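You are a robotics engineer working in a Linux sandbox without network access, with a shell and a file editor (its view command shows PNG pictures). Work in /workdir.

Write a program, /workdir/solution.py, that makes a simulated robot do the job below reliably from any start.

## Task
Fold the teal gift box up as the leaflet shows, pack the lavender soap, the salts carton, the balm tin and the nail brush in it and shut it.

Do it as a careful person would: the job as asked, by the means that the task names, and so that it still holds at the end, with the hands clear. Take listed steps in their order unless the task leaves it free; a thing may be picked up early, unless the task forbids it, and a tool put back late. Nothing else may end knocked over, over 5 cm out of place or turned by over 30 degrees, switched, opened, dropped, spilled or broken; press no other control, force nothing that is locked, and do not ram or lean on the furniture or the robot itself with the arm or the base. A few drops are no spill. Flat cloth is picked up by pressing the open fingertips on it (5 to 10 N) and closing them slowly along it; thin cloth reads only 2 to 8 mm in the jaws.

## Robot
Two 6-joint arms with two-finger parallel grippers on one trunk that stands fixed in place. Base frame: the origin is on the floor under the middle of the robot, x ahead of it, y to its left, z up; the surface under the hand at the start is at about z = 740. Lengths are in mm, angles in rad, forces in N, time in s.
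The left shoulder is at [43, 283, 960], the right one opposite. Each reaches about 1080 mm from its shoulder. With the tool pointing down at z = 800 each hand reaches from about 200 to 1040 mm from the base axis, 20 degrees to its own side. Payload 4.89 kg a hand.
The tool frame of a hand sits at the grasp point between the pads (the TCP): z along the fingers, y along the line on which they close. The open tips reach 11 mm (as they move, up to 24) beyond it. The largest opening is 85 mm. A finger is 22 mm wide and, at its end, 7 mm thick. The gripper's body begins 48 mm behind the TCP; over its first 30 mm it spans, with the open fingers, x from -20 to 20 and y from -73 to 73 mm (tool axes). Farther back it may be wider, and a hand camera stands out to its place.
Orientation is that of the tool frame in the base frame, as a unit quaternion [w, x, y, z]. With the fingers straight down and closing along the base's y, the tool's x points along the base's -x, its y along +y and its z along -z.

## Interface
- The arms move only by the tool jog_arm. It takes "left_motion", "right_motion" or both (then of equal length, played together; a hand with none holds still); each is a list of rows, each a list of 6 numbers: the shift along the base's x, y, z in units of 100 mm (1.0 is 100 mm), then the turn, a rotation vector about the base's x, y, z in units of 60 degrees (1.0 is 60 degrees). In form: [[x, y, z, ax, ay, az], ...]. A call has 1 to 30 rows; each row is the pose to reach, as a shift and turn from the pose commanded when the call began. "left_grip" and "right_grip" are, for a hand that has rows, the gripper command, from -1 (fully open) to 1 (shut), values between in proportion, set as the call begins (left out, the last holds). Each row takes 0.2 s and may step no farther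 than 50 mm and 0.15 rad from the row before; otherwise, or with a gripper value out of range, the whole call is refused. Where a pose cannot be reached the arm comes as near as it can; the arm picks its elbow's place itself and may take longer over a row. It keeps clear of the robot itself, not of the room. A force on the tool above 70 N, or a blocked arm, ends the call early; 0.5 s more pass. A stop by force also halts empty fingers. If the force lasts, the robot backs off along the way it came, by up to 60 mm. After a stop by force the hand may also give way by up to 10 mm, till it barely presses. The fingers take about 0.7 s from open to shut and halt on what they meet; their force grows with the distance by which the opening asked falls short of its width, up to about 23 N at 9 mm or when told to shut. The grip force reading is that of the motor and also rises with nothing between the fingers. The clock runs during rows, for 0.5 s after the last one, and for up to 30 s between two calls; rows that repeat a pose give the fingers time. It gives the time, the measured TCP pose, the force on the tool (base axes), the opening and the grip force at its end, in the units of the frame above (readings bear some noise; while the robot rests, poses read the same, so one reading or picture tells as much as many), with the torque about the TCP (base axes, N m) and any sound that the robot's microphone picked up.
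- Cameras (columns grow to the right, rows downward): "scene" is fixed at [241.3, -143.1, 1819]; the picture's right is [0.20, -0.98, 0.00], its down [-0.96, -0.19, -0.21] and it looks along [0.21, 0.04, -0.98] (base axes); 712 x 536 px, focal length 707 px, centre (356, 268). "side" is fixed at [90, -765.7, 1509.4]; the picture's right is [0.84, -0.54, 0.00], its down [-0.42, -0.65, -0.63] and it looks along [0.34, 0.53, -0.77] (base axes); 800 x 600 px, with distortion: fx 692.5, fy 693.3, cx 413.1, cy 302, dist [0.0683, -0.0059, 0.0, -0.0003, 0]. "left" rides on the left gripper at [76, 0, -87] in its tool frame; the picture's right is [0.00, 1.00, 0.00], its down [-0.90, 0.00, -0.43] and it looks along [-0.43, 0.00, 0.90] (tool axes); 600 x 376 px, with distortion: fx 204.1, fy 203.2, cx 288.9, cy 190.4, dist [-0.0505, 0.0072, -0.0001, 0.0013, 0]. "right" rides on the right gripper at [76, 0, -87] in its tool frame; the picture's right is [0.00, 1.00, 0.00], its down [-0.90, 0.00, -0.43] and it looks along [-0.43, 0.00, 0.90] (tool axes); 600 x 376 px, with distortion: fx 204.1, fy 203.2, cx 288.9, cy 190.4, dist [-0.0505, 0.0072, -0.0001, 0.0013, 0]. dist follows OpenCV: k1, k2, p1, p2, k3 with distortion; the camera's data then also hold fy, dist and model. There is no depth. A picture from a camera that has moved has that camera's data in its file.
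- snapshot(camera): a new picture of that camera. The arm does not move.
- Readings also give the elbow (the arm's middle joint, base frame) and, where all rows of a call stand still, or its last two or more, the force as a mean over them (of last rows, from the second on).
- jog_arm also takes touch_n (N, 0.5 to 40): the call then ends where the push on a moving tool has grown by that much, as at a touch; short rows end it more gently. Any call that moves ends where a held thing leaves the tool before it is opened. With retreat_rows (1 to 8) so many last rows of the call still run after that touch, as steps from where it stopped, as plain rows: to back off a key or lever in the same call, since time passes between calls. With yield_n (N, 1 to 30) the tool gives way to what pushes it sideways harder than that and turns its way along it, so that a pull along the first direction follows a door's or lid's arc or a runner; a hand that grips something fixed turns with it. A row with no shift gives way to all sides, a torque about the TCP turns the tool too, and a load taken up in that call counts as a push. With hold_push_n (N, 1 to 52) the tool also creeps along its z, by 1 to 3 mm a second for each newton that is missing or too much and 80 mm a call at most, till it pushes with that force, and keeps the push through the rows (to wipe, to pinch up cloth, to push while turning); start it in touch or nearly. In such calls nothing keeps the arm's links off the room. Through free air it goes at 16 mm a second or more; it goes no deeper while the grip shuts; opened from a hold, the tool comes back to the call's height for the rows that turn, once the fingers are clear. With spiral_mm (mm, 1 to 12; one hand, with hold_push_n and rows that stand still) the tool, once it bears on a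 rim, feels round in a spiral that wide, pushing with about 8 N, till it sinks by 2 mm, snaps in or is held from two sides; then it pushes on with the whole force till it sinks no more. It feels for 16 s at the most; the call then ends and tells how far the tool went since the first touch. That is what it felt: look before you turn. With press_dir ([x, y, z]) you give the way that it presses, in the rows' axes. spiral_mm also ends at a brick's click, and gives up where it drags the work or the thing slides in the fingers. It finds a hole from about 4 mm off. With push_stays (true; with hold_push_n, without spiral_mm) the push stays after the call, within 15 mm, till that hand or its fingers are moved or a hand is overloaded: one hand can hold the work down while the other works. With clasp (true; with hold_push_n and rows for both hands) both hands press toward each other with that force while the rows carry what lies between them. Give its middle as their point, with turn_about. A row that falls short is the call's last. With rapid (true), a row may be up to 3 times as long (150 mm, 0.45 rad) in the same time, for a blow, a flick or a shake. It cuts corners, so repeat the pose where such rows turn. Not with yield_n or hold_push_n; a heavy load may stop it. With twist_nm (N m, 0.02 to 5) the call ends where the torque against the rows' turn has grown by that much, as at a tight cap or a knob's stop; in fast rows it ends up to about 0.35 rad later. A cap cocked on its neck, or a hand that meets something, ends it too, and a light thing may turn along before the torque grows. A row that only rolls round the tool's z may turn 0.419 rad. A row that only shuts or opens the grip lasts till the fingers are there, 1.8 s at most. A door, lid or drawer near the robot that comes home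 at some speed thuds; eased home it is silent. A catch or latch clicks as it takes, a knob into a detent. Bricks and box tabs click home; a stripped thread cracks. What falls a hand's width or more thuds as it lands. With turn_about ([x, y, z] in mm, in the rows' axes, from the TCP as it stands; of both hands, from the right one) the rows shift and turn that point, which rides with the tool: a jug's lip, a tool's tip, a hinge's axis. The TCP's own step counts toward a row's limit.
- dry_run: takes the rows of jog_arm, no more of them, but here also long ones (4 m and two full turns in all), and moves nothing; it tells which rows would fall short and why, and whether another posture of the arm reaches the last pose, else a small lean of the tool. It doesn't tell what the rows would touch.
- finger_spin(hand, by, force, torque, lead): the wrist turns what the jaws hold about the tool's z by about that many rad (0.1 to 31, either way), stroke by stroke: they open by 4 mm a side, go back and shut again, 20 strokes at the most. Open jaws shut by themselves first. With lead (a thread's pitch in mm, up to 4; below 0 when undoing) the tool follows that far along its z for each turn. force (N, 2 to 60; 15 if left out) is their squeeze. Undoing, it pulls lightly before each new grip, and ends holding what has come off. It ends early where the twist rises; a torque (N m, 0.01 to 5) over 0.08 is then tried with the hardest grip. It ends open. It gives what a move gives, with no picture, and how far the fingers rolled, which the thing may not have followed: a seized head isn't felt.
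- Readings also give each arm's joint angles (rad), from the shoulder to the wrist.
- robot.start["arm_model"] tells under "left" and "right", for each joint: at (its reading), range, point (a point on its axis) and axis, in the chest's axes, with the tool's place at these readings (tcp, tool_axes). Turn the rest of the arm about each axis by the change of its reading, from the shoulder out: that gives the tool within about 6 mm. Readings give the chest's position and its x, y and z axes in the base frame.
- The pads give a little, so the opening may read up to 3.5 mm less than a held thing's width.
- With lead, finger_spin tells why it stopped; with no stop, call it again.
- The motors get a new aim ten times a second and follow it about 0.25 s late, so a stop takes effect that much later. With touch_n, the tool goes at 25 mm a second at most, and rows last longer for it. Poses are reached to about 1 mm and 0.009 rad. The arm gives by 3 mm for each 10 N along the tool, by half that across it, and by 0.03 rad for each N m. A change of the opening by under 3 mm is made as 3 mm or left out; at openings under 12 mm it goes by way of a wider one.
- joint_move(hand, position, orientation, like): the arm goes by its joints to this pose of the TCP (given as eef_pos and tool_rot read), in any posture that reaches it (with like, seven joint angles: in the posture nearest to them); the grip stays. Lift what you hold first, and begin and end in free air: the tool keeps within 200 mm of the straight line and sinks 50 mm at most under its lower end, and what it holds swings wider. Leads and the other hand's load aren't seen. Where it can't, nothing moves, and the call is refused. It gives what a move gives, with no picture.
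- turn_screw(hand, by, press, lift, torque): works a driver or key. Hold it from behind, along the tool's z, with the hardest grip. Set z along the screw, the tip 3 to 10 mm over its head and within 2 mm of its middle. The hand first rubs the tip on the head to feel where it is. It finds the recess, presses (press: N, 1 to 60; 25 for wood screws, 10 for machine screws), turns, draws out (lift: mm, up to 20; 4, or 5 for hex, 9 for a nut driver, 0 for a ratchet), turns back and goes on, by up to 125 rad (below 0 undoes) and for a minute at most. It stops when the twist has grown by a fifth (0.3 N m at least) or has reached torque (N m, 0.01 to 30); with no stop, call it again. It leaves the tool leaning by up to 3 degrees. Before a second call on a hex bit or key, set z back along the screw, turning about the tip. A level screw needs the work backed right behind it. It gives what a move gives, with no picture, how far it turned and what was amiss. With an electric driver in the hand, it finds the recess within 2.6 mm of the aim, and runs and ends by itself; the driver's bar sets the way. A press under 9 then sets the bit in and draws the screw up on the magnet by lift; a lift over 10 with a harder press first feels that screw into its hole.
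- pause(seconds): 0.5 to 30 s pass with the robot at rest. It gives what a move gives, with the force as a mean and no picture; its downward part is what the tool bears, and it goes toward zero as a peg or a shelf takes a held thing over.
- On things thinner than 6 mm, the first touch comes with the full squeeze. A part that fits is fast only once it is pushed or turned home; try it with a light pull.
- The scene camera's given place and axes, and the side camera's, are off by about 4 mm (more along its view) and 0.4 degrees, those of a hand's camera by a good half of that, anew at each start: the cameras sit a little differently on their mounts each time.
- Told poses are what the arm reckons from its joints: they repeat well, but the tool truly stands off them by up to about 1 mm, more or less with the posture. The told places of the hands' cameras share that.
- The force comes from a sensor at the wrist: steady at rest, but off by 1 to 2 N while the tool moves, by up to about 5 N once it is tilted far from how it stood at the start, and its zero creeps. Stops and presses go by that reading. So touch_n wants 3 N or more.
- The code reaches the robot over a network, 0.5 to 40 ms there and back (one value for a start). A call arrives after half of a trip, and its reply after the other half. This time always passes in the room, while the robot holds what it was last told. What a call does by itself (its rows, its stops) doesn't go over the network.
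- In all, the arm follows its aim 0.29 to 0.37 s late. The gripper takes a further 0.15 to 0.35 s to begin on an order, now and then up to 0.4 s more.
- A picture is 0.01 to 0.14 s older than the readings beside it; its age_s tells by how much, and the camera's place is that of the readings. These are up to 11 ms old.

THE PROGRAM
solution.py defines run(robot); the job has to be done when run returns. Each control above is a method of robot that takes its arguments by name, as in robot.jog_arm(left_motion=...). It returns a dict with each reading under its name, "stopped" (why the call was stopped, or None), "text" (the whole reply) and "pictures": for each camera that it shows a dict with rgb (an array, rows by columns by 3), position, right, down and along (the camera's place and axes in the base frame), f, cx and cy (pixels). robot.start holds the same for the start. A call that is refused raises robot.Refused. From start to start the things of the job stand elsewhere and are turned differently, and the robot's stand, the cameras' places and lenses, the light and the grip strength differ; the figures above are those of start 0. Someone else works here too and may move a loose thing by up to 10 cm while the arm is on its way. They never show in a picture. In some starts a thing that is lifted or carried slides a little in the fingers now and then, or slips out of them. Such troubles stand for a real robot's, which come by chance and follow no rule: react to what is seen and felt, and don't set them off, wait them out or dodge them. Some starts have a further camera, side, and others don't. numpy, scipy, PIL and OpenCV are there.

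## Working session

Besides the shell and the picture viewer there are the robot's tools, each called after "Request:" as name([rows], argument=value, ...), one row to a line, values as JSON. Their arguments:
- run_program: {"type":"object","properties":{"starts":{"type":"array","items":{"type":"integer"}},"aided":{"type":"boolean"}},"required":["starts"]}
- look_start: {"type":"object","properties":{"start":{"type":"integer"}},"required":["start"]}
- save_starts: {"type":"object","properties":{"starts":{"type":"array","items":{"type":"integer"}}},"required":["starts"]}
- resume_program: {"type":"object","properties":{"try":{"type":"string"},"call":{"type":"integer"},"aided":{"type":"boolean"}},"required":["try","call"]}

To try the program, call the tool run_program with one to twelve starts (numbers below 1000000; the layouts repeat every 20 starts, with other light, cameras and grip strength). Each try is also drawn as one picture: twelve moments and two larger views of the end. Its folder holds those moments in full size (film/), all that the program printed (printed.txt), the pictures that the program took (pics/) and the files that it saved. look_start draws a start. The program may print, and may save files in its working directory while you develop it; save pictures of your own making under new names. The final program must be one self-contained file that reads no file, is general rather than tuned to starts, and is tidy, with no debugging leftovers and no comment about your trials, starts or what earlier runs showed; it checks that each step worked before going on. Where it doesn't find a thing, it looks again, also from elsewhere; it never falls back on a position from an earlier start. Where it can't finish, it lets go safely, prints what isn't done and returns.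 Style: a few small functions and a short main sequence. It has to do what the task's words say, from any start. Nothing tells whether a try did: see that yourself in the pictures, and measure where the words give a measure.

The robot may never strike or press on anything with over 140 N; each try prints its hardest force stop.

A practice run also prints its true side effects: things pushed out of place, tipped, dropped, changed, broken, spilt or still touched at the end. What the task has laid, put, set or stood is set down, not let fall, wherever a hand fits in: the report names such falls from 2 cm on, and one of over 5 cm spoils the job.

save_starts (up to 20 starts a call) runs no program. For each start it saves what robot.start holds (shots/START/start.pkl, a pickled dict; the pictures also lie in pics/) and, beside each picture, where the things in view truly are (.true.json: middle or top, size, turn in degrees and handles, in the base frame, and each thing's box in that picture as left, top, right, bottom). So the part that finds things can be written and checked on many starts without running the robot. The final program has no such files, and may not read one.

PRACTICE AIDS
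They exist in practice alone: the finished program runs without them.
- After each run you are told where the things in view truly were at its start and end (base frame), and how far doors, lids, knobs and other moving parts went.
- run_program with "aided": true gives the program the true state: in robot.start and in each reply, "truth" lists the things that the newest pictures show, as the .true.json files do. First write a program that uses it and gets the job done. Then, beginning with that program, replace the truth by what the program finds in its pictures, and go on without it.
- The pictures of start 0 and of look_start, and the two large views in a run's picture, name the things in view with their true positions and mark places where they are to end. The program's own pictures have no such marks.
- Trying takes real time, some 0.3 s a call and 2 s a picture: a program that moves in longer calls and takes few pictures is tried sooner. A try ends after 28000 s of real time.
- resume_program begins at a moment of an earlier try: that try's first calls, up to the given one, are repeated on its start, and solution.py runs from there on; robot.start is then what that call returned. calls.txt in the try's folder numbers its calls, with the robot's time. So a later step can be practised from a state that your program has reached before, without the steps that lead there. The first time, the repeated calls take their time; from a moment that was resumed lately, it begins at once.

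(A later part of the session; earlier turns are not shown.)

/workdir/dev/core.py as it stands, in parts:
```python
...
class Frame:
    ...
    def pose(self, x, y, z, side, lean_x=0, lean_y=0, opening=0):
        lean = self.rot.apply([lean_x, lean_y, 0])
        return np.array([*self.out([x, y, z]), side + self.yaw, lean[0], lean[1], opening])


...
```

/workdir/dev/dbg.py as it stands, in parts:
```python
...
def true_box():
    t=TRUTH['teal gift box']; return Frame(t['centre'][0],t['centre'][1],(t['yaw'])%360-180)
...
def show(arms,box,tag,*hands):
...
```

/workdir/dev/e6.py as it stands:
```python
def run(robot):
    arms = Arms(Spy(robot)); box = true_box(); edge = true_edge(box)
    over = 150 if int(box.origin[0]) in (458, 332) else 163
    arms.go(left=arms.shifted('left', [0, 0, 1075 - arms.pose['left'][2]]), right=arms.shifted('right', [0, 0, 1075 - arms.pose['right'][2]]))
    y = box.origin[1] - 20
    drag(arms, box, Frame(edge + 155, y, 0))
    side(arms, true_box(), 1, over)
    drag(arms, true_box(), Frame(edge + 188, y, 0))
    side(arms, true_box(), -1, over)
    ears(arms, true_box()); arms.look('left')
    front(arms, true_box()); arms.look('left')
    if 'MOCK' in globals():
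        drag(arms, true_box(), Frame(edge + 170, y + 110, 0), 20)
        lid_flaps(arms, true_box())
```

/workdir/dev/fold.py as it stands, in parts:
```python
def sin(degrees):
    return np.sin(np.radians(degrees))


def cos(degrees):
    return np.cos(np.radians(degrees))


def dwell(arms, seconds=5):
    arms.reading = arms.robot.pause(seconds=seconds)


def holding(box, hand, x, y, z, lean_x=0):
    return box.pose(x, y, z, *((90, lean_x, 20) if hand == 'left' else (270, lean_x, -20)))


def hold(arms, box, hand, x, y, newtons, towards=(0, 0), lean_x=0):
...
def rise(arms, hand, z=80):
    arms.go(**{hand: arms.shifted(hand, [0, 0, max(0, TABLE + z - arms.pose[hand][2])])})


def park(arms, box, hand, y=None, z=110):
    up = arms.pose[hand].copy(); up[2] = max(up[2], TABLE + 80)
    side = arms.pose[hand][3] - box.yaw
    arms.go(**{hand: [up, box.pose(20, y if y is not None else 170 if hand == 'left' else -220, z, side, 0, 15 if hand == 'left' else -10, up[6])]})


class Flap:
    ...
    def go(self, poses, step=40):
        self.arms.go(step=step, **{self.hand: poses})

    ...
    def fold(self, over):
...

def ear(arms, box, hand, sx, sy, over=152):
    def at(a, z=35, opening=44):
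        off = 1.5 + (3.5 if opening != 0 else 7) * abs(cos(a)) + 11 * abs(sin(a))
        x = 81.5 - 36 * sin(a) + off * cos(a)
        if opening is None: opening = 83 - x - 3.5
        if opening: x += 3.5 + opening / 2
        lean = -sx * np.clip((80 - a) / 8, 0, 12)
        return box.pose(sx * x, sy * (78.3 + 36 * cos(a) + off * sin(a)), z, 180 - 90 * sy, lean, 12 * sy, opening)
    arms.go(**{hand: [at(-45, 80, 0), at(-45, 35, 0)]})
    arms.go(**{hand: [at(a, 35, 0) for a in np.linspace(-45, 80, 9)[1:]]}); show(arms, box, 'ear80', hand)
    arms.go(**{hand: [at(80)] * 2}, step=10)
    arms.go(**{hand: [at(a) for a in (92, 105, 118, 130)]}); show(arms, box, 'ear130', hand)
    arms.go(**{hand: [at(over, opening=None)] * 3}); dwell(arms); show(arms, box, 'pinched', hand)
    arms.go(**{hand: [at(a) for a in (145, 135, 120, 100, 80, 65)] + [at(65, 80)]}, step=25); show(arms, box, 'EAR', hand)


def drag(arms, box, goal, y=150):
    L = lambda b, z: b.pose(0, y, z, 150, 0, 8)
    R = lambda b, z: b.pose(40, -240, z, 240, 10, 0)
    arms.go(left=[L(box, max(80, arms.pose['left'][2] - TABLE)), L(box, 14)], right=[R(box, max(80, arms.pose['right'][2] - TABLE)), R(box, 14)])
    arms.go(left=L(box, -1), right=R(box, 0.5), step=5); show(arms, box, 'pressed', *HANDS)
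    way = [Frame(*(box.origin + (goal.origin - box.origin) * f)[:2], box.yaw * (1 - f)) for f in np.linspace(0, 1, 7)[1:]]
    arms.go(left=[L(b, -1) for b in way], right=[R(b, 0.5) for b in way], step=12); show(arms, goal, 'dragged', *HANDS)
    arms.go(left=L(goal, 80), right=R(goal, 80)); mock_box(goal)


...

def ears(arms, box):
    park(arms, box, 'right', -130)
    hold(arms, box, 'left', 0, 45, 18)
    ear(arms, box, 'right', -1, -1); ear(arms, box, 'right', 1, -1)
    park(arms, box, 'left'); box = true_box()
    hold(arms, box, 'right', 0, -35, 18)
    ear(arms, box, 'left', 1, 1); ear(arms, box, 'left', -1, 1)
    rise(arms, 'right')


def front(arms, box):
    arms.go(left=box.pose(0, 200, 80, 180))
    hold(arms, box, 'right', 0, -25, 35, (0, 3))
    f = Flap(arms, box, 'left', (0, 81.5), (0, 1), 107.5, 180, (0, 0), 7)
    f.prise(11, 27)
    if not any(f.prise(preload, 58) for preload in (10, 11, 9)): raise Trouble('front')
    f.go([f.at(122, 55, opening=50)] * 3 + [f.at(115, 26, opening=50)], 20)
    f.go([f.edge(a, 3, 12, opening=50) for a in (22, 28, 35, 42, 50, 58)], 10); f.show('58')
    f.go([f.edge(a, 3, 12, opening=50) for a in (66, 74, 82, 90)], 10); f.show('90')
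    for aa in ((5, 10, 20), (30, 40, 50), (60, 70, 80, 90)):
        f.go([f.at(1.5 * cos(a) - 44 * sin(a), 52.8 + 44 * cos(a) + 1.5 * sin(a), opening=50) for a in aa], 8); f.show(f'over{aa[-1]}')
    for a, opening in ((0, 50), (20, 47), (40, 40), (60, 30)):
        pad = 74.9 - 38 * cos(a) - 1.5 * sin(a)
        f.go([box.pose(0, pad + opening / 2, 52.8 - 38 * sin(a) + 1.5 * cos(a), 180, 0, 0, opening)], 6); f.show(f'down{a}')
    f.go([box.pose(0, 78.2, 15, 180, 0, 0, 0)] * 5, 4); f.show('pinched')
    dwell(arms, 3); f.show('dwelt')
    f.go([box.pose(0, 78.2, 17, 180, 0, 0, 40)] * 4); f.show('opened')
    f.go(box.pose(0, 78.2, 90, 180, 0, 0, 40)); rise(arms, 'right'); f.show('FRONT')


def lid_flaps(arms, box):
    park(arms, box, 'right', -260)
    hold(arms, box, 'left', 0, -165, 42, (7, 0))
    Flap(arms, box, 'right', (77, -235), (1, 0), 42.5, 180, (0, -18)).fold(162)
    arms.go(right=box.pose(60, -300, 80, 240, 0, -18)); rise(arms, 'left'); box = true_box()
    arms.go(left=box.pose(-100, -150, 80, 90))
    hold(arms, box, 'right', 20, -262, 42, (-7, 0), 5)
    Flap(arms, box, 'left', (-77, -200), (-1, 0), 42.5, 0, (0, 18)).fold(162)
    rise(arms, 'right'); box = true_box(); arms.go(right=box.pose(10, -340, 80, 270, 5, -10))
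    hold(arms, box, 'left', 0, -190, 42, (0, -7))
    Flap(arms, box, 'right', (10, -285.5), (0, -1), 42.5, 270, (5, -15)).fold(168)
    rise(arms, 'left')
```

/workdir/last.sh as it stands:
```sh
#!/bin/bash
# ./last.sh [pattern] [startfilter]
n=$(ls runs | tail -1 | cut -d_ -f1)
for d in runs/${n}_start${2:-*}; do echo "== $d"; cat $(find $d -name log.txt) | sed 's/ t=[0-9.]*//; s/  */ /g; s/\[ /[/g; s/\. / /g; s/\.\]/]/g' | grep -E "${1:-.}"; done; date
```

Request:
run_program(starts=[0,12,5,7], aided=true)

```text
start 0: the program crashed; ended at 220 s after 104 calls; force stops 0; side effects: guest box is still touched; picture: runs/012_start0/film.png
truly, at the start (base frame, mm): teal gift box middle [458.0, -221.0, 741.0], turned 164.0 degrees; lavender soap middle [563.0, 76.0, 750.0], turned 14.0 degrees; teal gift box inside top [458.0, -222.0, 743.0], turned 164.0 degrees; salts carton middle [561.0, 228.0, 750.0], turned -148.0 degrees; balm tin middle [410.0, 77.0, 749.0], turned 114.0 degrees; nail brush middle [436.0, 153.0, 750.0], turned -154.0 degrees; gift box leaflet middle [756.0, 49.0, 873.0], turned -86.0 degrees; boat leaflet middle [751.0, -440.0, 873.0], turned 90.0 degrees; teal gift box left side middle [561.0, -250.0, 741.0], turned to -0.0 degrees (shut 90.0, open 0.0); teal gift box left back ear middle [531.0, -353.0, 741.0], turned to 0.0 degrees (shut 90.0, open 0.0); teal gift box left front ear middle [591.0, -147.0, 741.0], turned to -0.0 degrees (shut 90.0, open 0.0); teal gift box back wall middle [428.0, -324.0, 741.0], turned to -0.0 degrees (shut 90.0, open 0.0); teal gift box left lid wing middle [492.0, -452.0, 741.0], turned to 0.0 degrees (shut 90.0, open 0.0); teal gift box inner wall middle [504.0, -62.0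, 741.0], turned to -0.0 degrees (shut 90.0, open 0.0); teal gift box front wall middle [488.0, -117.0, 741.0], turned to -0.0 degrees (shut 90.0, open 0.0); teal gift box wall top middle [496.0, -90.0, 741.0], turned to -0.0 degrees (shut 90.0, open 0.0)
truly, at the end (base frame, mm): teal gift box middle [487.0, -242.0, 741.0], turned 176.0 degrees; lavender soap middle [563.0, 76.0, 750.0], turned 14.0 degrees; teal gift box inside top [487.0, -244.0, 743.0], turned 176.0 degrees; salts carton middle [561.0, 228.0, 750.0], turned -148.0 degrees; balm tin middle [410.0, 77.0, 749.0], turned 114.0 degrees; nail brush middle [436.0, 153.0, 750.0], turned -154.0 degrees; teal gift box back wall middle [479.0, -349.0, 741.0], turned to 0.0 degrees (shut 90.0, open 0.0); teal gift box inner wall middle [499.0, -78.0, 742.0], turned to 0.3 degrees (shut 90.0, open 0.0); teal gift box left side middle [572.0, -249.0, 767.0], turned to 81.7 degrees (shut 90.0, open 0.0); teal gift box right side middle [402.0, -236.0, 767.0], turned to 81.3 degrees (shut 90.0, open 0.0); teal gift box wall top middle [497.0, -107.0, 742.0], turned to 0.0 degrees (shut 90.0, open 0.0); teal gift box left back ear middle [565.0, -355.0, 767.0], turned to -1.3 degrees (shut 90.0, open 0.0); teal gift box front wall middle [495.0, -135.0, 742.0], turned to 0.5 degrees (shut 90.0, open 0.0); teal gift box right back ear middle [393.0, -343.0, 767.0], turned to -1.3 degrees (shut 90.0, open 0.0); teal gift box right front ear middle [411.0, -129.0, 767.0], turned to 1.4 degrees (shut 90.0, open 0.0); teal gift box left front ear middle [579.0, -142.0, 767.0], turned to 1.4 degrees (shut 90.0, open 0.0)
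truly, parts that move: teal gift box left side turns from 90 (shut) to 0 (open) degrees: -0 at the start, -0 to 140.9 on the way, 81.7 at the end; teal gift box left back ear turns from 90 (shut) to 0 (open) degrees: 0 at the start, -13 to 6.2 on the way, -1.3 at the end; teal gift box left front ear turns from 90 (shut) to 0 (open) degrees: -0 at the start, -13 to 5.9 on the way, 1.4 at the end; teal gift box back wall turns from 90 (shut) to 0 (open) degrees: -0 at the start, -4.5 to 1.1 on the way, 0 at the end; teal gift box left lid wing turns from 90 (shut) to 0 (open) degrees: 0 at the start, 0 to 0.1 on the way, 0.1 at the end; teal gift box inner wall turns from 90 (shut) to 0 (open) degrees: -0 at the start, -0.6 to 1.5 on the way, 0.3 at the end; teal gift box front wall turns from 90 (shut) to 0 (open) degrees: -0 at the start, -4.4 to 1.3 on the way, 0.5 at the end; teal gift box wall top turns from 90 (shut) to 0 (open) degrees: -0 at the start, -0.9 to 2.1 on the way, 0 at the end
Traceback (most recent call last):
  File "solution.py", line 325, in run
    front(arms, true_box()); arms.look('left')
    ~~~~~^^^^^^^^^^^^^^^^^^
  File "solution.py", line 288, in front
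    if not any(f.prise(preload, 58) for preload in (10, 11, 9)): raise Trouble('front')
                                                                 ^^^^^^^^^^^^^^^^^^^^^^
<run_path>.Trouble: front

start 12: the program crashed; ended at 224 s after 109 calls; force stops 0; side effects: guest box is still touched; picture: runs/012_start12/film.png
truly, at the start (base frame, mm): teal gift box middle [332.0, -205.0, 741.0], turned 175.0 degrees; lavender soap middle [485.0, 184.0, 750.0], turned -102.0 degrees; teal gift box inside top [332.0, -206.0, 743.0], turned 175.0 degrees; salts carton middle [384.0, 204.0, 750.0], turned 163.0 degrees; balm tin middle [277.0, 190.0, 749.0], turned 50.0 degrees; nail brush middle [439.0, 45.0, 750.0], turned 36.0 degrees; boat leaflet middle [651.0, -440.0, 873.0], turned 90.0 degrees; teal gift box left side middle [439.0, -214.0, 741.0], turned to -0.0 degrees (shut 90.0, open 0.0); gift box leaflet middle [656.0, 26.0, 873.0], turned -90.0 degrees; teal gift box left back ear middle [430.0, -320.0, 741.0], turned to 0.0 degrees (shut 90.0, open 0.0); teal gift box left front ear middle [447.0, -106.0, 741.0], turned to -0.0 degrees (shut 90.0, open 0.0); boat hull middle [855.0, -220.0, 764.0], turned 90.0 degrees; teal gift box left lid wing middle [411.0, -424.0, 741.0], turned to 0.0 degrees (shut 90.0, open 0.0); teal gift box back wall middle [323.0, -312.0, 741.0], turned to -0.0 degrees (shut 90.0, open 0.0); boat funnel middle [905.0, 115.0, 762.0], turned 90.0 degrees; teal gift box front wall middle [341.0, -98.0, 741.0], turned to -0.0 degrees (shut 90.0, open 0.0)
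truly, at the end (base frame, mm): teal gift box middle [391.0, -226.0, 741.0], turned 179.0 degrees; lavender soap middle [485.0, 184.0, 750.0], turned -102.0 degrees; teal gift box inside top [391.0, -228.0, 743.0], turned 179.0 degrees; salts carton middle [384.0, 204.0, 750.0], turned 163.0 degrees; balm tin middle [277.0, 190.0, 749.0], turned 50.0 degrees; nail brush middle [439.0, 45.0, 750.0], turned 36.0 degrees; teal gift box back wall middle [390.0, -334.0, 741.0], turned to 0.0 degrees (shut 90.0, open 0.0); teal gift box left side middle [476.0, -228.0, 767.0], turned to 81.5 degrees (shut 90.0, open 0.0); teal gift box inner wall middle [393.0, -62.0, 742.0], turned to -0.5 degrees (shut 90.0, open 0.0); teal gift box wall top middle [393.0, -90.0, 742.0], turned to -0.8 degrees (shut 90.0, open 0.0); teal gift box right side middle [306.0, -225.0, 767.0], turned to 82.1 degrees (shut 90.0, open 0.0); teal gift box left back ear middle [476.0, -334.0, 767.0], turned to -1.3 degrees (shut 90.0, open 0.0); teal gift box front wall middle [393.0, -119.0, 742.0], turned to 0.6 degrees (shut 90.0, open 0.0); teal gift box right back ear middle [304.0, -332.0, 767.0], turned to -1.3 degrees (shut 90.0, open 0.0); teal gift box left front ear middle [477.0, -120.0, 767.0], turned to 1.4 degrees (shut 90.0, open 0.0); teal gift box right front ear middle [308.0, -118.0, 767.0], turned to 1.4 degrees (shut 90.0, open 0.0)
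truly, parts that move: teal gift box left side turns from 90 (shut) to 0 (open) degrees: -0 at the start, -0 to 140.5 on the way, 81.5 at the end; teal gift box left back ear turns from 90 (shut) to 0 (open) degrees: 0 at the start, -12.4 to 8.9 on the way, -1.3 at the end; teal gift box left front ear turns from 90 (shut) to 0 (open) degrees: -0 at the start, -12.4 to 6 on the way, 1.4 at the end; teal gift box left lid wing turns from 90 (shut) to 0 (open) degrees: 0 at the start, 0 to 0.1 on the way, 0.1 at the end; teal gift box back wall turns from 90 (shut) to 0 (open) degrees: -0 at the start, -6.1 to 1.1 on the way, 0 at the end; teal gift box front wall turns from 90 (shut) to 0 (open) degrees: -0 at the start, -4.3 to 1.5 on the way, 0.6 at the end; teal gift box inner wall turns from 90 (shut) to 0 (open) degrees: -0 at the start, -0.7 to 1.6 on the way, -0.5 at the end; teal gift box wall top turns from 90 (shut) to 0 (open) degrees: -0 at the start, -1 to 2.2 on the way, -0.8 at the end
Traceback (most recent call last):
  File "solution.py", line 325, in run
    front(arms, true_box()); arms.look('left')
    ~~~~~^^^^^^^^^^^^^^^^^^
  File "solution.py", line 288, in front
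    if not any(f.prise(preload, 58) for preload in (10, 11, 9)): raise Trouble('front')
                                                                 ^^^^^^^^^^^^^^^^^^^^^^
<run_path>.Trouble: front

start 5: the program crashed; ended at 228 s after 116 calls; force stops 0; side effects: guest box is still touched; picture: runs/012_start5/film.png
truly, at the start (base frame, mm): teal gift box middle [526.0, -197.0, 741.0], turned -170.0 degrees; lavender soap middle [622.0, 38.0, 750.0], turned -101.0 degrees; teal gift box inside top [526.0, -199.0, 743.0], turned -170.0 degrees; salts carton middle [510.0, 58.0, 750.0], turned 57.0 degrees; balm tin middle [464.0, 150.0, 749.0], turned -43.0 degrees; nail brush middle [601.0, 198.0, 750.0], turned 112.0 degrees; boat leaflet middle [801.0, -490.0, 873.0], turned 90.0 degrees; teal gift box left lid wing middle [659.0, -389.0, 741.0], turned to 0.0 degrees (shut 90.0, open 0.0); teal gift box left back ear middle [650.0, -283.0, 741.0], turned to 0.0 degrees (shut 90.0, open 0.0); teal gift box lid middle [563.0, -403.0, 741.0], turned to 0.0 degrees (shut 90.0, open 0.0); teal gift box lid flap middle [580.0, -499.0, 741.0], turned to 0.0 degrees (shut 90.0, open 0.0); teal gift box back wall middle [545.0, -303.0, 741.0], turned to -0.0 degrees (shut 90.0, open 0.0); teal gift box left side middle [631.0, -178.0, 741.0], turned to -0.0 degrees (shut 90.0, open 0.0); teal gift box right lid wing middle [468.0, -424.0, 741.0], turned to 0.0 degrees (shut 90.0, open 0.0); teal gift box inner wall middle [496.0, -35.0, 741.0], turned to -0.0 degrees (shut 90.0, open 0.0); gift box leaflet middle [815.0, -43.0, 873.0], turned -89.0 degrees
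truly, at the end (base frame, mm): teal gift box middle [548.0, -234.0, 741.0], turned 177.0 degrees; lavender soap middle [622.0, 38.0, 750.0], turned -101.0 degrees; teal gift box inside top [548.0, -236.0, 743.0], turned 177.0 degrees; salts carton middle [510.0, 58.0, 750.0], turned 57.0 degrees; balm tin middle [464.0, 150.0, 749.0], turned -43.0 degrees; nail brush middle [601.0, 198.0, 750.0], turned 112.0 degrees; teal gift box back wall middle [543.0, -341.0, 741.0], turned to 0.0 degrees (shut 90.0, open 0.0); teal gift box inner wall middle [557.0, -70.0, 742.0], turned to -0.5 degrees (shut 90.0, open 0.0); teal gift box right side middle [465.0, -230.0, 767.0], turned to 84.6 degrees (shut 90.0, open 0.0); teal gift box left side middle [632.0, -239.0, 767.0], turned to 84.0 degrees (shut 90.0, open 0.0); teal gift box wall top middle [555.0, -98.0, 742.0], turned to -0.4 degrees (shut 90.0, open 0.0); teal gift box right back ear middle [459.0, -337.0, 767.0], turned to 0.3 degrees (shut 90.0, open 0.0); teal gift box left back ear middle [630.0, -345.0, 767.0], turned to -4.9 degrees (shut 90.0, open 0.0); teal gift box front wall middle [554.0, -127.0, 742.0], turned to 0.6 degrees (shut 90.0, open 0.0); teal gift box right front ear middle [472.0, -123.0, 767.0], turned to 3.4 degrees (shut 90.0, open 0.0); teal gift box left front ear middle [637.0, -131.0, 767.0], turned to 1.8 degrees (shut 90.0, open 0.0)
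truly, parts that move: teal gift box left lid wing turns from 90 (shut) to 0 (open) degrees: 0 at the start, 0 to 0.1 on the way, 0.1 at the end; teal gift box left back ear turns from 90 (shut) to 0 (open) degrees: 0 at the start, -34.3 to 0 on the way, -4.9 at the end; teal gift box lid turns from 90 (shut) to 0 (open) degrees: 0 at the start, 0 to 0 on the way, -0 at the end; teal gift box lid flap turns from 90 (shut) to 0 (open) degrees: 0 at the start, 0 to 0 on the way, 0 at the end; teal gift box back wall turns from 90 (shut) to 0 (open) degrees: -0 at the start, -11.4 to 1.9 on the way, 0 at the end; teal gift box left side turns from 90 (shut) to 0 (open) degrees: -0 at the start, -0 to 148.4 on the way, 84 at the end; teal gift box right lid wing turns from 90 (shut) to 0 (open) degrees: 0 at the start, 0 to 0.1 on the way, 0.1 at the end; teal gift box inner wall turns from 90 (shut) to 0 (open) degrees: -0 at the start, -0.9 to 2.3 on the way, -0.5 at the end
Traceback (most recent call last):
  File "solution.py", line 325, in run
    front(arms, true_box()); arms.look('left')
    ~~~~~^^^^^^^^^^^^^^^^^^
  File "solution.py", line 288, in front
    if not any(f.prise(preload, 58) for preload in (10, 11, 9)): raise Trouble('front')
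                                                                 ^^^^^^^^^^^^^^^^^^^^^^
<run_path>.Trouble: front

start 7: the program crashed; ended at 148 s after 72 calls; force stops 1, the hardest at 70 N; side effects: guest box is still touched; guest box right front ear is still touched; picture: runs/012_start7/film.png
truly, at the start (base frame, mm): teal gift box middle [413.0, -136.0, 741.0], turned 160.0 degrees; lavender soap middle [539.0, 167.0, 750.0], turned -66.0 degrees; teal gift box inside top [413.0, -137.0, 743.0], turned 160.0 degrees; salts carton middle [402.0, 297.0, 750.0], turned 46.0 degrees; balm tin middle [336.0, 150.0, 749.0], turned 70.0 degrees; nail brush middle [322.0, 352.0, 750.0], turned 101.0 degrees; teal gift box left front ear middle [550.0, -71.0, 741.0], turned to -0.0 degrees (shut 90.0, open 0.0); gift box leaflet middle [705.0, 125.0, 873.0], turned -92.0 degrees; teal gift box left side middle [514.0, -172.0, 741.0], turned to -0.0 degrees (shut 90.0, open 0.0); teal gift box wall top middle [459.0, -8.0, 741.0], turned to -0.0 degrees (shut 90.0, open 0.0); teal gift box front wall middle [449.0, -35.0, 741.0], turned to -0.0 degrees (shut 90.0, open 0.0); teal gift box inner wall middle [469.0, 19.0, 741.0], turned to -0.0 degrees (shut 90.0, open 0.0); boat leaflet middle [701.0, -340.0, 873.0], turned 90.0 degrees; teal gift box left back ear middle [478.0, -272.0, 741.0], turned to 0.0 degrees (shut 90.0, open 0.0); teal gift box right front ear middle [349.0, 2.0, 741.0], turned to -0.0 degrees (shut 90.0, open 0.0); teal gift box back wall middle [377.0, -237.0, 741.0], turned to -0.0 degrees (shut 90.0, open 0.0)
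truly, at the end (base frame, mm): teal gift box middle [432.0, -152.0, 741.0], turned 178.0 degrees; lavender soap middle [539.0, 167.0, 750.0], turned -66.0 degrees; teal gift box inside top [432.0, -154.0, 743.0], turned 178.0 degrees; salts carton middle [402.0, 297.0, 750.0], turned 46.0 degrees; balm tin middle [336.0, 150.0, 749.0], turned 70.0 degrees; nail brush middle [322.0, 352.0, 750.0], turned 101.0 degrees; teal gift box right front ear middle [340.0, -44.0, 766.0], turned to -24.7 degrees (shut 90.0, open 0.0); teal gift box back wall middle [428.0, -259.0, 741.0], turned to 0.0 degrees (shut 90.0, open 0.0); teal gift box right side middle [348.0, -149.0, 767.0], turned to 85.0 degrees (shut 90.0, open 0.0); teal gift box left side middle [515.0, -155.0, 767.0], turned to 86.4 degrees (shut 90.0, open 0.0); teal gift box right back ear middle [346.0, -256.0, 767.0], turned to 2.2 degrees (shut 90.0, open 0.0); teal gift box left back ear middle [512.0, -262.0, 767.0], turned to -1.7 degrees (shut 90.0, open 0.0); teal gift box front wall middle [436.0, -45.0, 742.0], turned to 0.1 degrees (shut 90.0, open 0.0); teal gift box wall top middle [437.0, -16.0, 742.0], turned to 0.0 degrees (shut 90.0, open 0.0); teal gift box inner wall middle [438.0, 13.0, 742.0], turned to 1.4 degrees (shut 90.0, open 0.0); teal gift box lid middle [425.0, -361.0, 741.0], turned to 0.0 degrees (shut 90.0, open 0.0)
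truly, parts that move: teal gift box left front ear turns from 90 (shut) to 0 (open) degrees: -0 at the start, -37.9 to 11.7 on the way, 2.1 at the end; teal gift box left side turns from 90 (shut) to 0 (open) degrees: -0 at the start, -0 to 149.2 on the way, 86.4 at the end; teal gift box wall top turns from 90 (shut) to 0 (open) degrees: -0 at the start, -0.1 to 3.3 on the way, 0 at the end; teal gift box front wall turns from 90 (shut) to 0 (open) degrees: -0 at the start, -7.7 to 3.2 on the way, 0.1 at the end; teal gift box inner wall turns from 90 (shut) to 0 (open) degrees: -0 at the start, -0 to 2.5 on the way, 1.4 at the end; teal gift box left back ear turns from 90 (shut) to 0 (open) degrees: 0 at the start, -37.9 to 22.2 on the way, -1.7 at the end; teal gift box right front ear turns from 90 (shut) to 0 (open) degrees: -0 at the start, -54.3 to -0 on the way, -24.7 at the end; teal gift box back wall turns from 90 (shut) to 0 (open) degrees: -0 at the start, -12.6 to 1.9 on the way, 0 at the end
Traceback (most recent call last):
  File "solution.py", line 324, in run
    ears(arms, true_box()); arms.look('left')
    ~~~~^^^^^^^^^^^^^^^^^^
  File "solution.py", line 279, in ears
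    ear(arms, box, 'left', 1, 1); ear(arms, box, 'left', -1, 1)
                                  ~~~^^^^^^^^^^^^^^^^^^^^^^^^^^
  File "solution.py", line 248, in ear
    arms.go(**{hand: [at(-45, 80, 0), at(-45, 35, 0)]})
    ~~~~~~~^^^^^^^^^^^^^^^^^^^^^^^^^^^^^^^^^^^^^^^^^^^^
  File "solution.py", line 104, in go
    raise Trouble("the arm was stopped: " + self.reading["stopped"])
<run_path>.Trouble: the arm was stopped: stopped in row 7 (left hand): the force on the tool passed its limit at 70 N (the readings are from after the stop); the commanded pose is now the measured one
```

```bash
cd /workdir && ./last.sh . 0; ./last.sh . 7
```

```text
== runs/012_start0
[pressed] #3 l:-0,150,3 F-2,0,9 r:40,-240,3 F-2,0,9
[dragged] #4 l:2,150,3 F3,1,8 r:39,-239,3 F-4,0,8 box(-1,2,-3)
[held] #8 r:0,-24,5 F-8,2,42
[preload 7.5] #11 l:144,36,-0 F18,-4,3
[prised] #12 l:137,37,24 F16,-2,3 ls=29
[rest] #13 l:148,36,17 F0,-1,1 ls=8
[46] #15 l:130,35,29 F10,-2,3 ls=42
[over] #16 l:62,36,30 F6,0,8 ls=139 lfe=-7 lbe=-7
[dwelt] #17 l:61,35,29 F5,0,6 ls=141 lfe=-13 lbe=-13
[FOLDED] #18 l:117,36,80 F-1,0,0 ls=82 lfe=-1 lbe=-1
[pressed] #22 l:0,150,3 F-2,1,8 r:40,-240,3 F-2,1,8
[dragged] #23 l:-1,150,3 F-5,1,10 r:40,-240,3 F-3,0,7 box(-5,-1,-1)
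[held] #28 r:-0,-24,6 F5,1,37
[preload 7.5] #31 l:-142,35,-0 F-20,0,9
[prised] #32 l:-136,36,20 F-16,1,2 box(2,0,0) rs=23
[rest] #33 l:-148,35,17 F1,-1,0 box(2,0,0) rs=5
[46] #35 l:-132,35,27 F-17,0,5 box(2,0,-1) rs=34
[over] #36 l:-59,35,29 F-6,2,8 box(2,0,-1) rs=139 rfe=-7 rbe=-7
[dwelt] #37 l:-59,35,28 F-4,1,7 box(2,-1,-1) rfe=-12 rbe=-12
[FOLDED] #38 l:-118,35,80 F-1,0,0 box(2,0,-1) rs=81 ls=82 rfe=-1 rbe=-1
[held] #45 l:-0,45,6 F-1,0,18
[ear80] #47 r:-49,-99,36 F-6,-4,2 box(3,1,2) tilt1 rbe=6 bw=-4 rs=132
[ear130] #49 r:-72,-64,36 F-1,0,0 w45 box(3,1,2) rbe=0 bw=-0
[pinched] #51 r:-72,-51,36 F-1,0,1 w24 box(3,1,2) rs=127
[EAR] #52 r:-81,-104,80 F0,0,0 w44 box(3,1,2) rs=82 ls=82
[ear80] #54 r:51,-100,38 F7,-5,3 box(-2,1,-1) tilt1 lbe=6 bw=-4 ls=132
[ear130] #56 r:72,-64,36 F2,-1,0 w45 box(-2,1,-1) lbe=0 bw=-0
[pinched] #58 r:71,-51,37 F-1,-1,4 w24 box(-2,1,-1) ls=130
[EAR] #59 r:80,-104,80 F0,1,-1 w44 box(-2,1,-1) lbe=2 rs=81 ls=82
[held] #63 r:0,-35,6 F-1,0,17
[ear80] #65 l:51,100,38 F7,5,3 box(-2,-1,1) tilt1 lfe=6 ls=132 fw=-4 top=2 lbe=-1 iw=2
[ear130] #67 l:71,65,36 F1,1,1 w44 box(-2,-1,1) lfe=-0 ls=134 fw=-0 top=-0
[pinched] #69 l:71,51,37 F0,-1,3 w23 box(-2,-1,1) ls=130
[EAR] #70 l:79,105,81 F0,0,0 w44 box(-2,-1,1) lfe=2 ls=82 rs=81
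[ear80] #72 l:-50,99,36 F-7,4,3 box(3,-2,-1) tilt1 rfe=6 rs=132 fw=-4 top=2 rbe=-1
[ear130] #74 l:-72,65,36 F-1,2,2 w45 box(3,-2,-1) rfe=0 fw=-0 top=0
[pinched] #76 l:-72,51,36 F-2,0,1 w24 box(3,-2,-1) rs=127
[EAR] #77 l:-80,105,80 F0,0,-1 w45 box(3,-2,-1) rs=82 ls=82
[held] #83 r:1,-25,6 F-1,-1,33
[preload 4.6] #85 l:-1,194,-0 F-3,8,6
[prised] #86 l:-0,181,45 F0,0,0 iw=-0
[rest] #87 l:-0,201,27 F-1,0,1
[preload 5.7] #90 l:-0,194,-1 F0,9,6
[prised] #92 l:-1,144,84 F0,0,0
[rest] #93 l:-1,189,56 F0,0,0
[preload 5.8] #96 l:-1,194,-0 F-1,11,7
[prised] #98 l:-1,144,84 F1,0,0
[rest] #99 l:-0,190,56 F0,-1,1
[preload 3.8] #101 l:-0,194,-0 F-2,6,6
[prised] #103 l:-1,145,86 F-1,0,0
[rest] #104 l:-0,190,56 F0,-1,1
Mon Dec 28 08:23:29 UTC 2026
== runs/012_start7
[pressed] #3 l:-0,150,2 F-1,2,8 r:40,-240,3 F-1,-1,10
[dragged] #4 l:2,150,2 F5,2,6 r:39,-240,3 F-4,-1,10 box(0,2,-4)
[held] #8 r:-0,-25,6 F-8,-1,44
[preload 7.5] #11 l:142,36,-0 F20,0,1
[prised] #12 l:135,36,24 F16,2,3 ls=30
[rest] #13 l:148,35,17 F0,1,0 ls=9
[46] #15 l:130,35,29 F12,2,4 ls=41
[over] #16 l:58,35,26 F6,4,19 ls=144 lfe=-17 lbe=-17
[dwelt] #17 l:56,35,23 F3,2,12 ls=149 lfe=-38 lbe=-38
[FOLDED] #18 l:117,36,80 F1,0,-1 ls=86 lfe=-17 lbe=-17
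[pressed] #22 l:-1,151,2 F-1,2,9 r:40,-240,3 F-1,0,8
[dragged] #23 l:-1,150,2 F-3,0,8 r:39,-239,3 F-3,0,8 box(-5,0,-1)
[held] #28 r:-1,-25,6 F4,0,39
[preload 5.7] #32 l:-143,35,-1 F-17,3,7
[prised] #33 l:-137,36,22 F-17,4,3 rs=27
[rest] #34 l:-148,35,17 F1,1,1 rs=7
[46] #36 l:-132,35,28 F-18,3,8 rs=37
[over] #37 l:-57,35,25 F-10,5,19 box(2,-1,0) rs=146 rfe=-24 rbe=-24
[dwelt] #38 l:-54,35,20 F-1,1,8 rs=154 rfe=-54 rbe=-54
[FOLDED] #39 l:-118,35,80 F2,0,0 rs=89 ls=86 rfe=-27 rbe=-27 lbe=-17 lfe=-17
[held] #46 l:1,45,5 F1,0,19
[ear80] #48 r:-49,-101,39 F-8,-10,13 box(6,4,3) tilt3 rbe=23 fw=3 bw=-13 rs=122
[ear130] #50 r:-72,-64,36 F-1,-2,1 w46 box(3,6,1) rbe=-1 fw=1 rs=127 bw=0
[pinched] #52 r:-72,-51,35 F-1,-1,1 w23 box(4,6,1)
[EAR] #53 r:-80,-105,80 F0,-1,0 w44 box(4,5,1) rbe=2 rs=89 ls=86 rfe=-27 lfe=-17
[ear80] #55 r:51,-101,40 F6,-10,16 box(-2,7,-2) tilt3 lbe=22 fw=3 bw=-12 ls=123
[ear130] #57 r:71,-64,35 F1,-1,0 w44 box(-2,7,-3) lbe=2 fw=1 ls=86 bw=0
[pinched] #59 r:71,-51,34 F0,-1,0 w23 box(-2,7,-3)
[EAR] #60 r:79,-105,80 F0,0,0 w44 box(-2,7,-3) lbe=2 rs=89 ls=86 lfe=-17 rfe=-27
[held] #64 r:-1,-35,6 F-2,0,18
[ear80] #66 l:51,100,37 F7,7,4 box(-3,-2,2) tilt2 lfe=12 bw=2 ls=128 fw=-8 top=3 lbe=-2 iw=2
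[ear130] #68 l:72,64,36 F2,1,1 w44 box(-3,-2,2) lfe=-0 bw=0 ls=133 fw=-0 top=0
[pinched] #70 l:72,51,36 F2,2,1 w24 box(-3,-2,2) ls=127
[EAR] #71 l:80,106,81 F2,1,0 w45 box(-3,-2,2) lfe=2 rs=89 ls=86 rbe=2 lbe=-2
 #72 ['stopped in row 7 (left hand): the force on the tool passed its limit at 70 N (the readings are from after the stop); the commanded pose is now the measured one']
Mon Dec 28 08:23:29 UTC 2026
```

```bash
cd /workdir
python3 - <<'EOF'
s=open('dev/fold.py').read()
a=s.index('def ear('); b=s.index('def drag(')
s=s[:a]+'''def ear(arms, box, hand, sx, sy, over=154):
    def at(a, z=36, opening=0):
        return box.pose(sx * (81.5 - 40 * sin(a)), sy * (78.3 + 40 * cos(a)), z, 180 - sx * sy * (90 - a), 0, 0, opening)
    arms.go(**{hand: [at(-10, 80, 60), at(-10, 36, 60)]})
    arms.go(**{hand: [at(0)] * 6}); show(arms, box, 'grip', hand)
    arms.go(**{hand: [at(a) for a in np.linspace(0, 60, 9)[1:]]}); show(arms, box, 'ear60', hand)
    arms.go(**{hand: [at(a) for a in np.linspace(60, over, 14)[1:]]}); dwell(arms); show(arms, box, 'over', hand)
    arms.go(**{hand: [at(a) for a in np.linspace(over, 90, 10)[1:]]})
    arms.go(**{hand: [at(90, 36, 26)] * 4 + [at(90, 80, 26)]}); show(arms, box, 'EAR', hand)


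'''+s[b:]
a=s.index('def ears('); b=s.index('def front(')
s=s[:a]+'''def ears(arms, box):
    park(arms, box, 'right', -130)
    hold(arms, box, 'left', -40, 60, 20)
    ear(arms, box, 'right', 1, -1)
    rise(arms, 'left'); box = true_box()
    arms.go(left=box.pose(-90, 20, 80, 90), right=holding(box, 'right', 55, -40, 80, 15))
    hold(arms, box, 'right', 55, -20, 20, lean_x=15)
    ear(arms, box, 'left', -1, -1); ear(arms, box, 'left', -1, 1)
    rise(arms, 'right'); box = true_box()
    hold(arms, box, 'right', 0, -160, 25)
    ear(arms, box, 'left', 1, 1)
    rise(arms, 'right')


'''+s[b:]
s=s.replace("(-1, 0), 42.5, 0, (0, 18))","(-1, 0), 42.5, 180, (0, 18))")
open('dev/fold.py','w').write(s)
EOF
cat dev/core.py dev/dbg.py dev/fold.py dev/e6.py > solution.py; python3 dev/mock.py 0,12,5,13,10,4; grep -n "ear(arms\|Flap(arms" solution.py
```

```text
--- start 0 edge 305 calls 144 time 296.8
  ears:275 ear:246 #54 arms -31 w3/w2
--- start 12 edge 205 calls 144 time 297.0
  ears:275 ear:246 #54 arms -31 w3/w2
  lid_flaps:309 fold:231 #122 arms -43 cam/upper
  lid_flaps:310 lid_flaps:310 #132 arms -23 cam/upper
  lid_flaps:311 hold:172 #133 arms -9 cam/upper
--- start 5 edge 355 calls 144 time 296.4
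  ears:275 ear:246 #54 arms -31 w3/w2
--- start 13 edge 205 calls 144 time 296.4
  ears:275 ear:245 #53 arms -13 w3/w2
--- start 10 edge 205 calls 144 time 296.4
  ears:275 ear:246 #54 arms -31 w3/w2
  lid_flaps:309 fold:231 #122 arms -43 cam/upper
  lid_flaps:310 lid_flaps:310 #132 arms -17 cam/upper
  lid_flaps:311 hold:172 #133 arms -2 cam/upper
--- start 4 edge 255 calls 144 time 296.8
  ears:275 ear:246 #54 arms -31 w3/w2
  lid_flaps:309 fold:231 #122 arms 7 w2/upper
240:def ear(arms, box, hand, sx, sy, over=154):
264:    Flap(arms, box, 'left', (81.5 * sx, 35), (sx, 0), 51.1, 180, (0, 18)).fold(over)
271:    ear(arms, box, 'right', 1, -1)
275:    ear(arms, box, 'left', -1, -1); ear(arms, box, 'left', -1, 1)
278:    ear(arms, box, 'left', 1, 1)
285:    f = Flap(arms, box, 'left', (0, 81.5), (0, 1), 107.5, 180, (0, 0), 7)
305:    Flap(arms, box, 'right', (77, -235), (1, 0), 42.5, 180, (0, -18)).fold(162)
309:    Flap(arms, box, 'left', (-77, -200), (-1, 0), 42.5, 180, (0, 18)).fold(162)
312:    Flap(arms, box, 'right', (10, -285.5), (0, -1), 42.5, 270, (5, -15)).fold(168)
```

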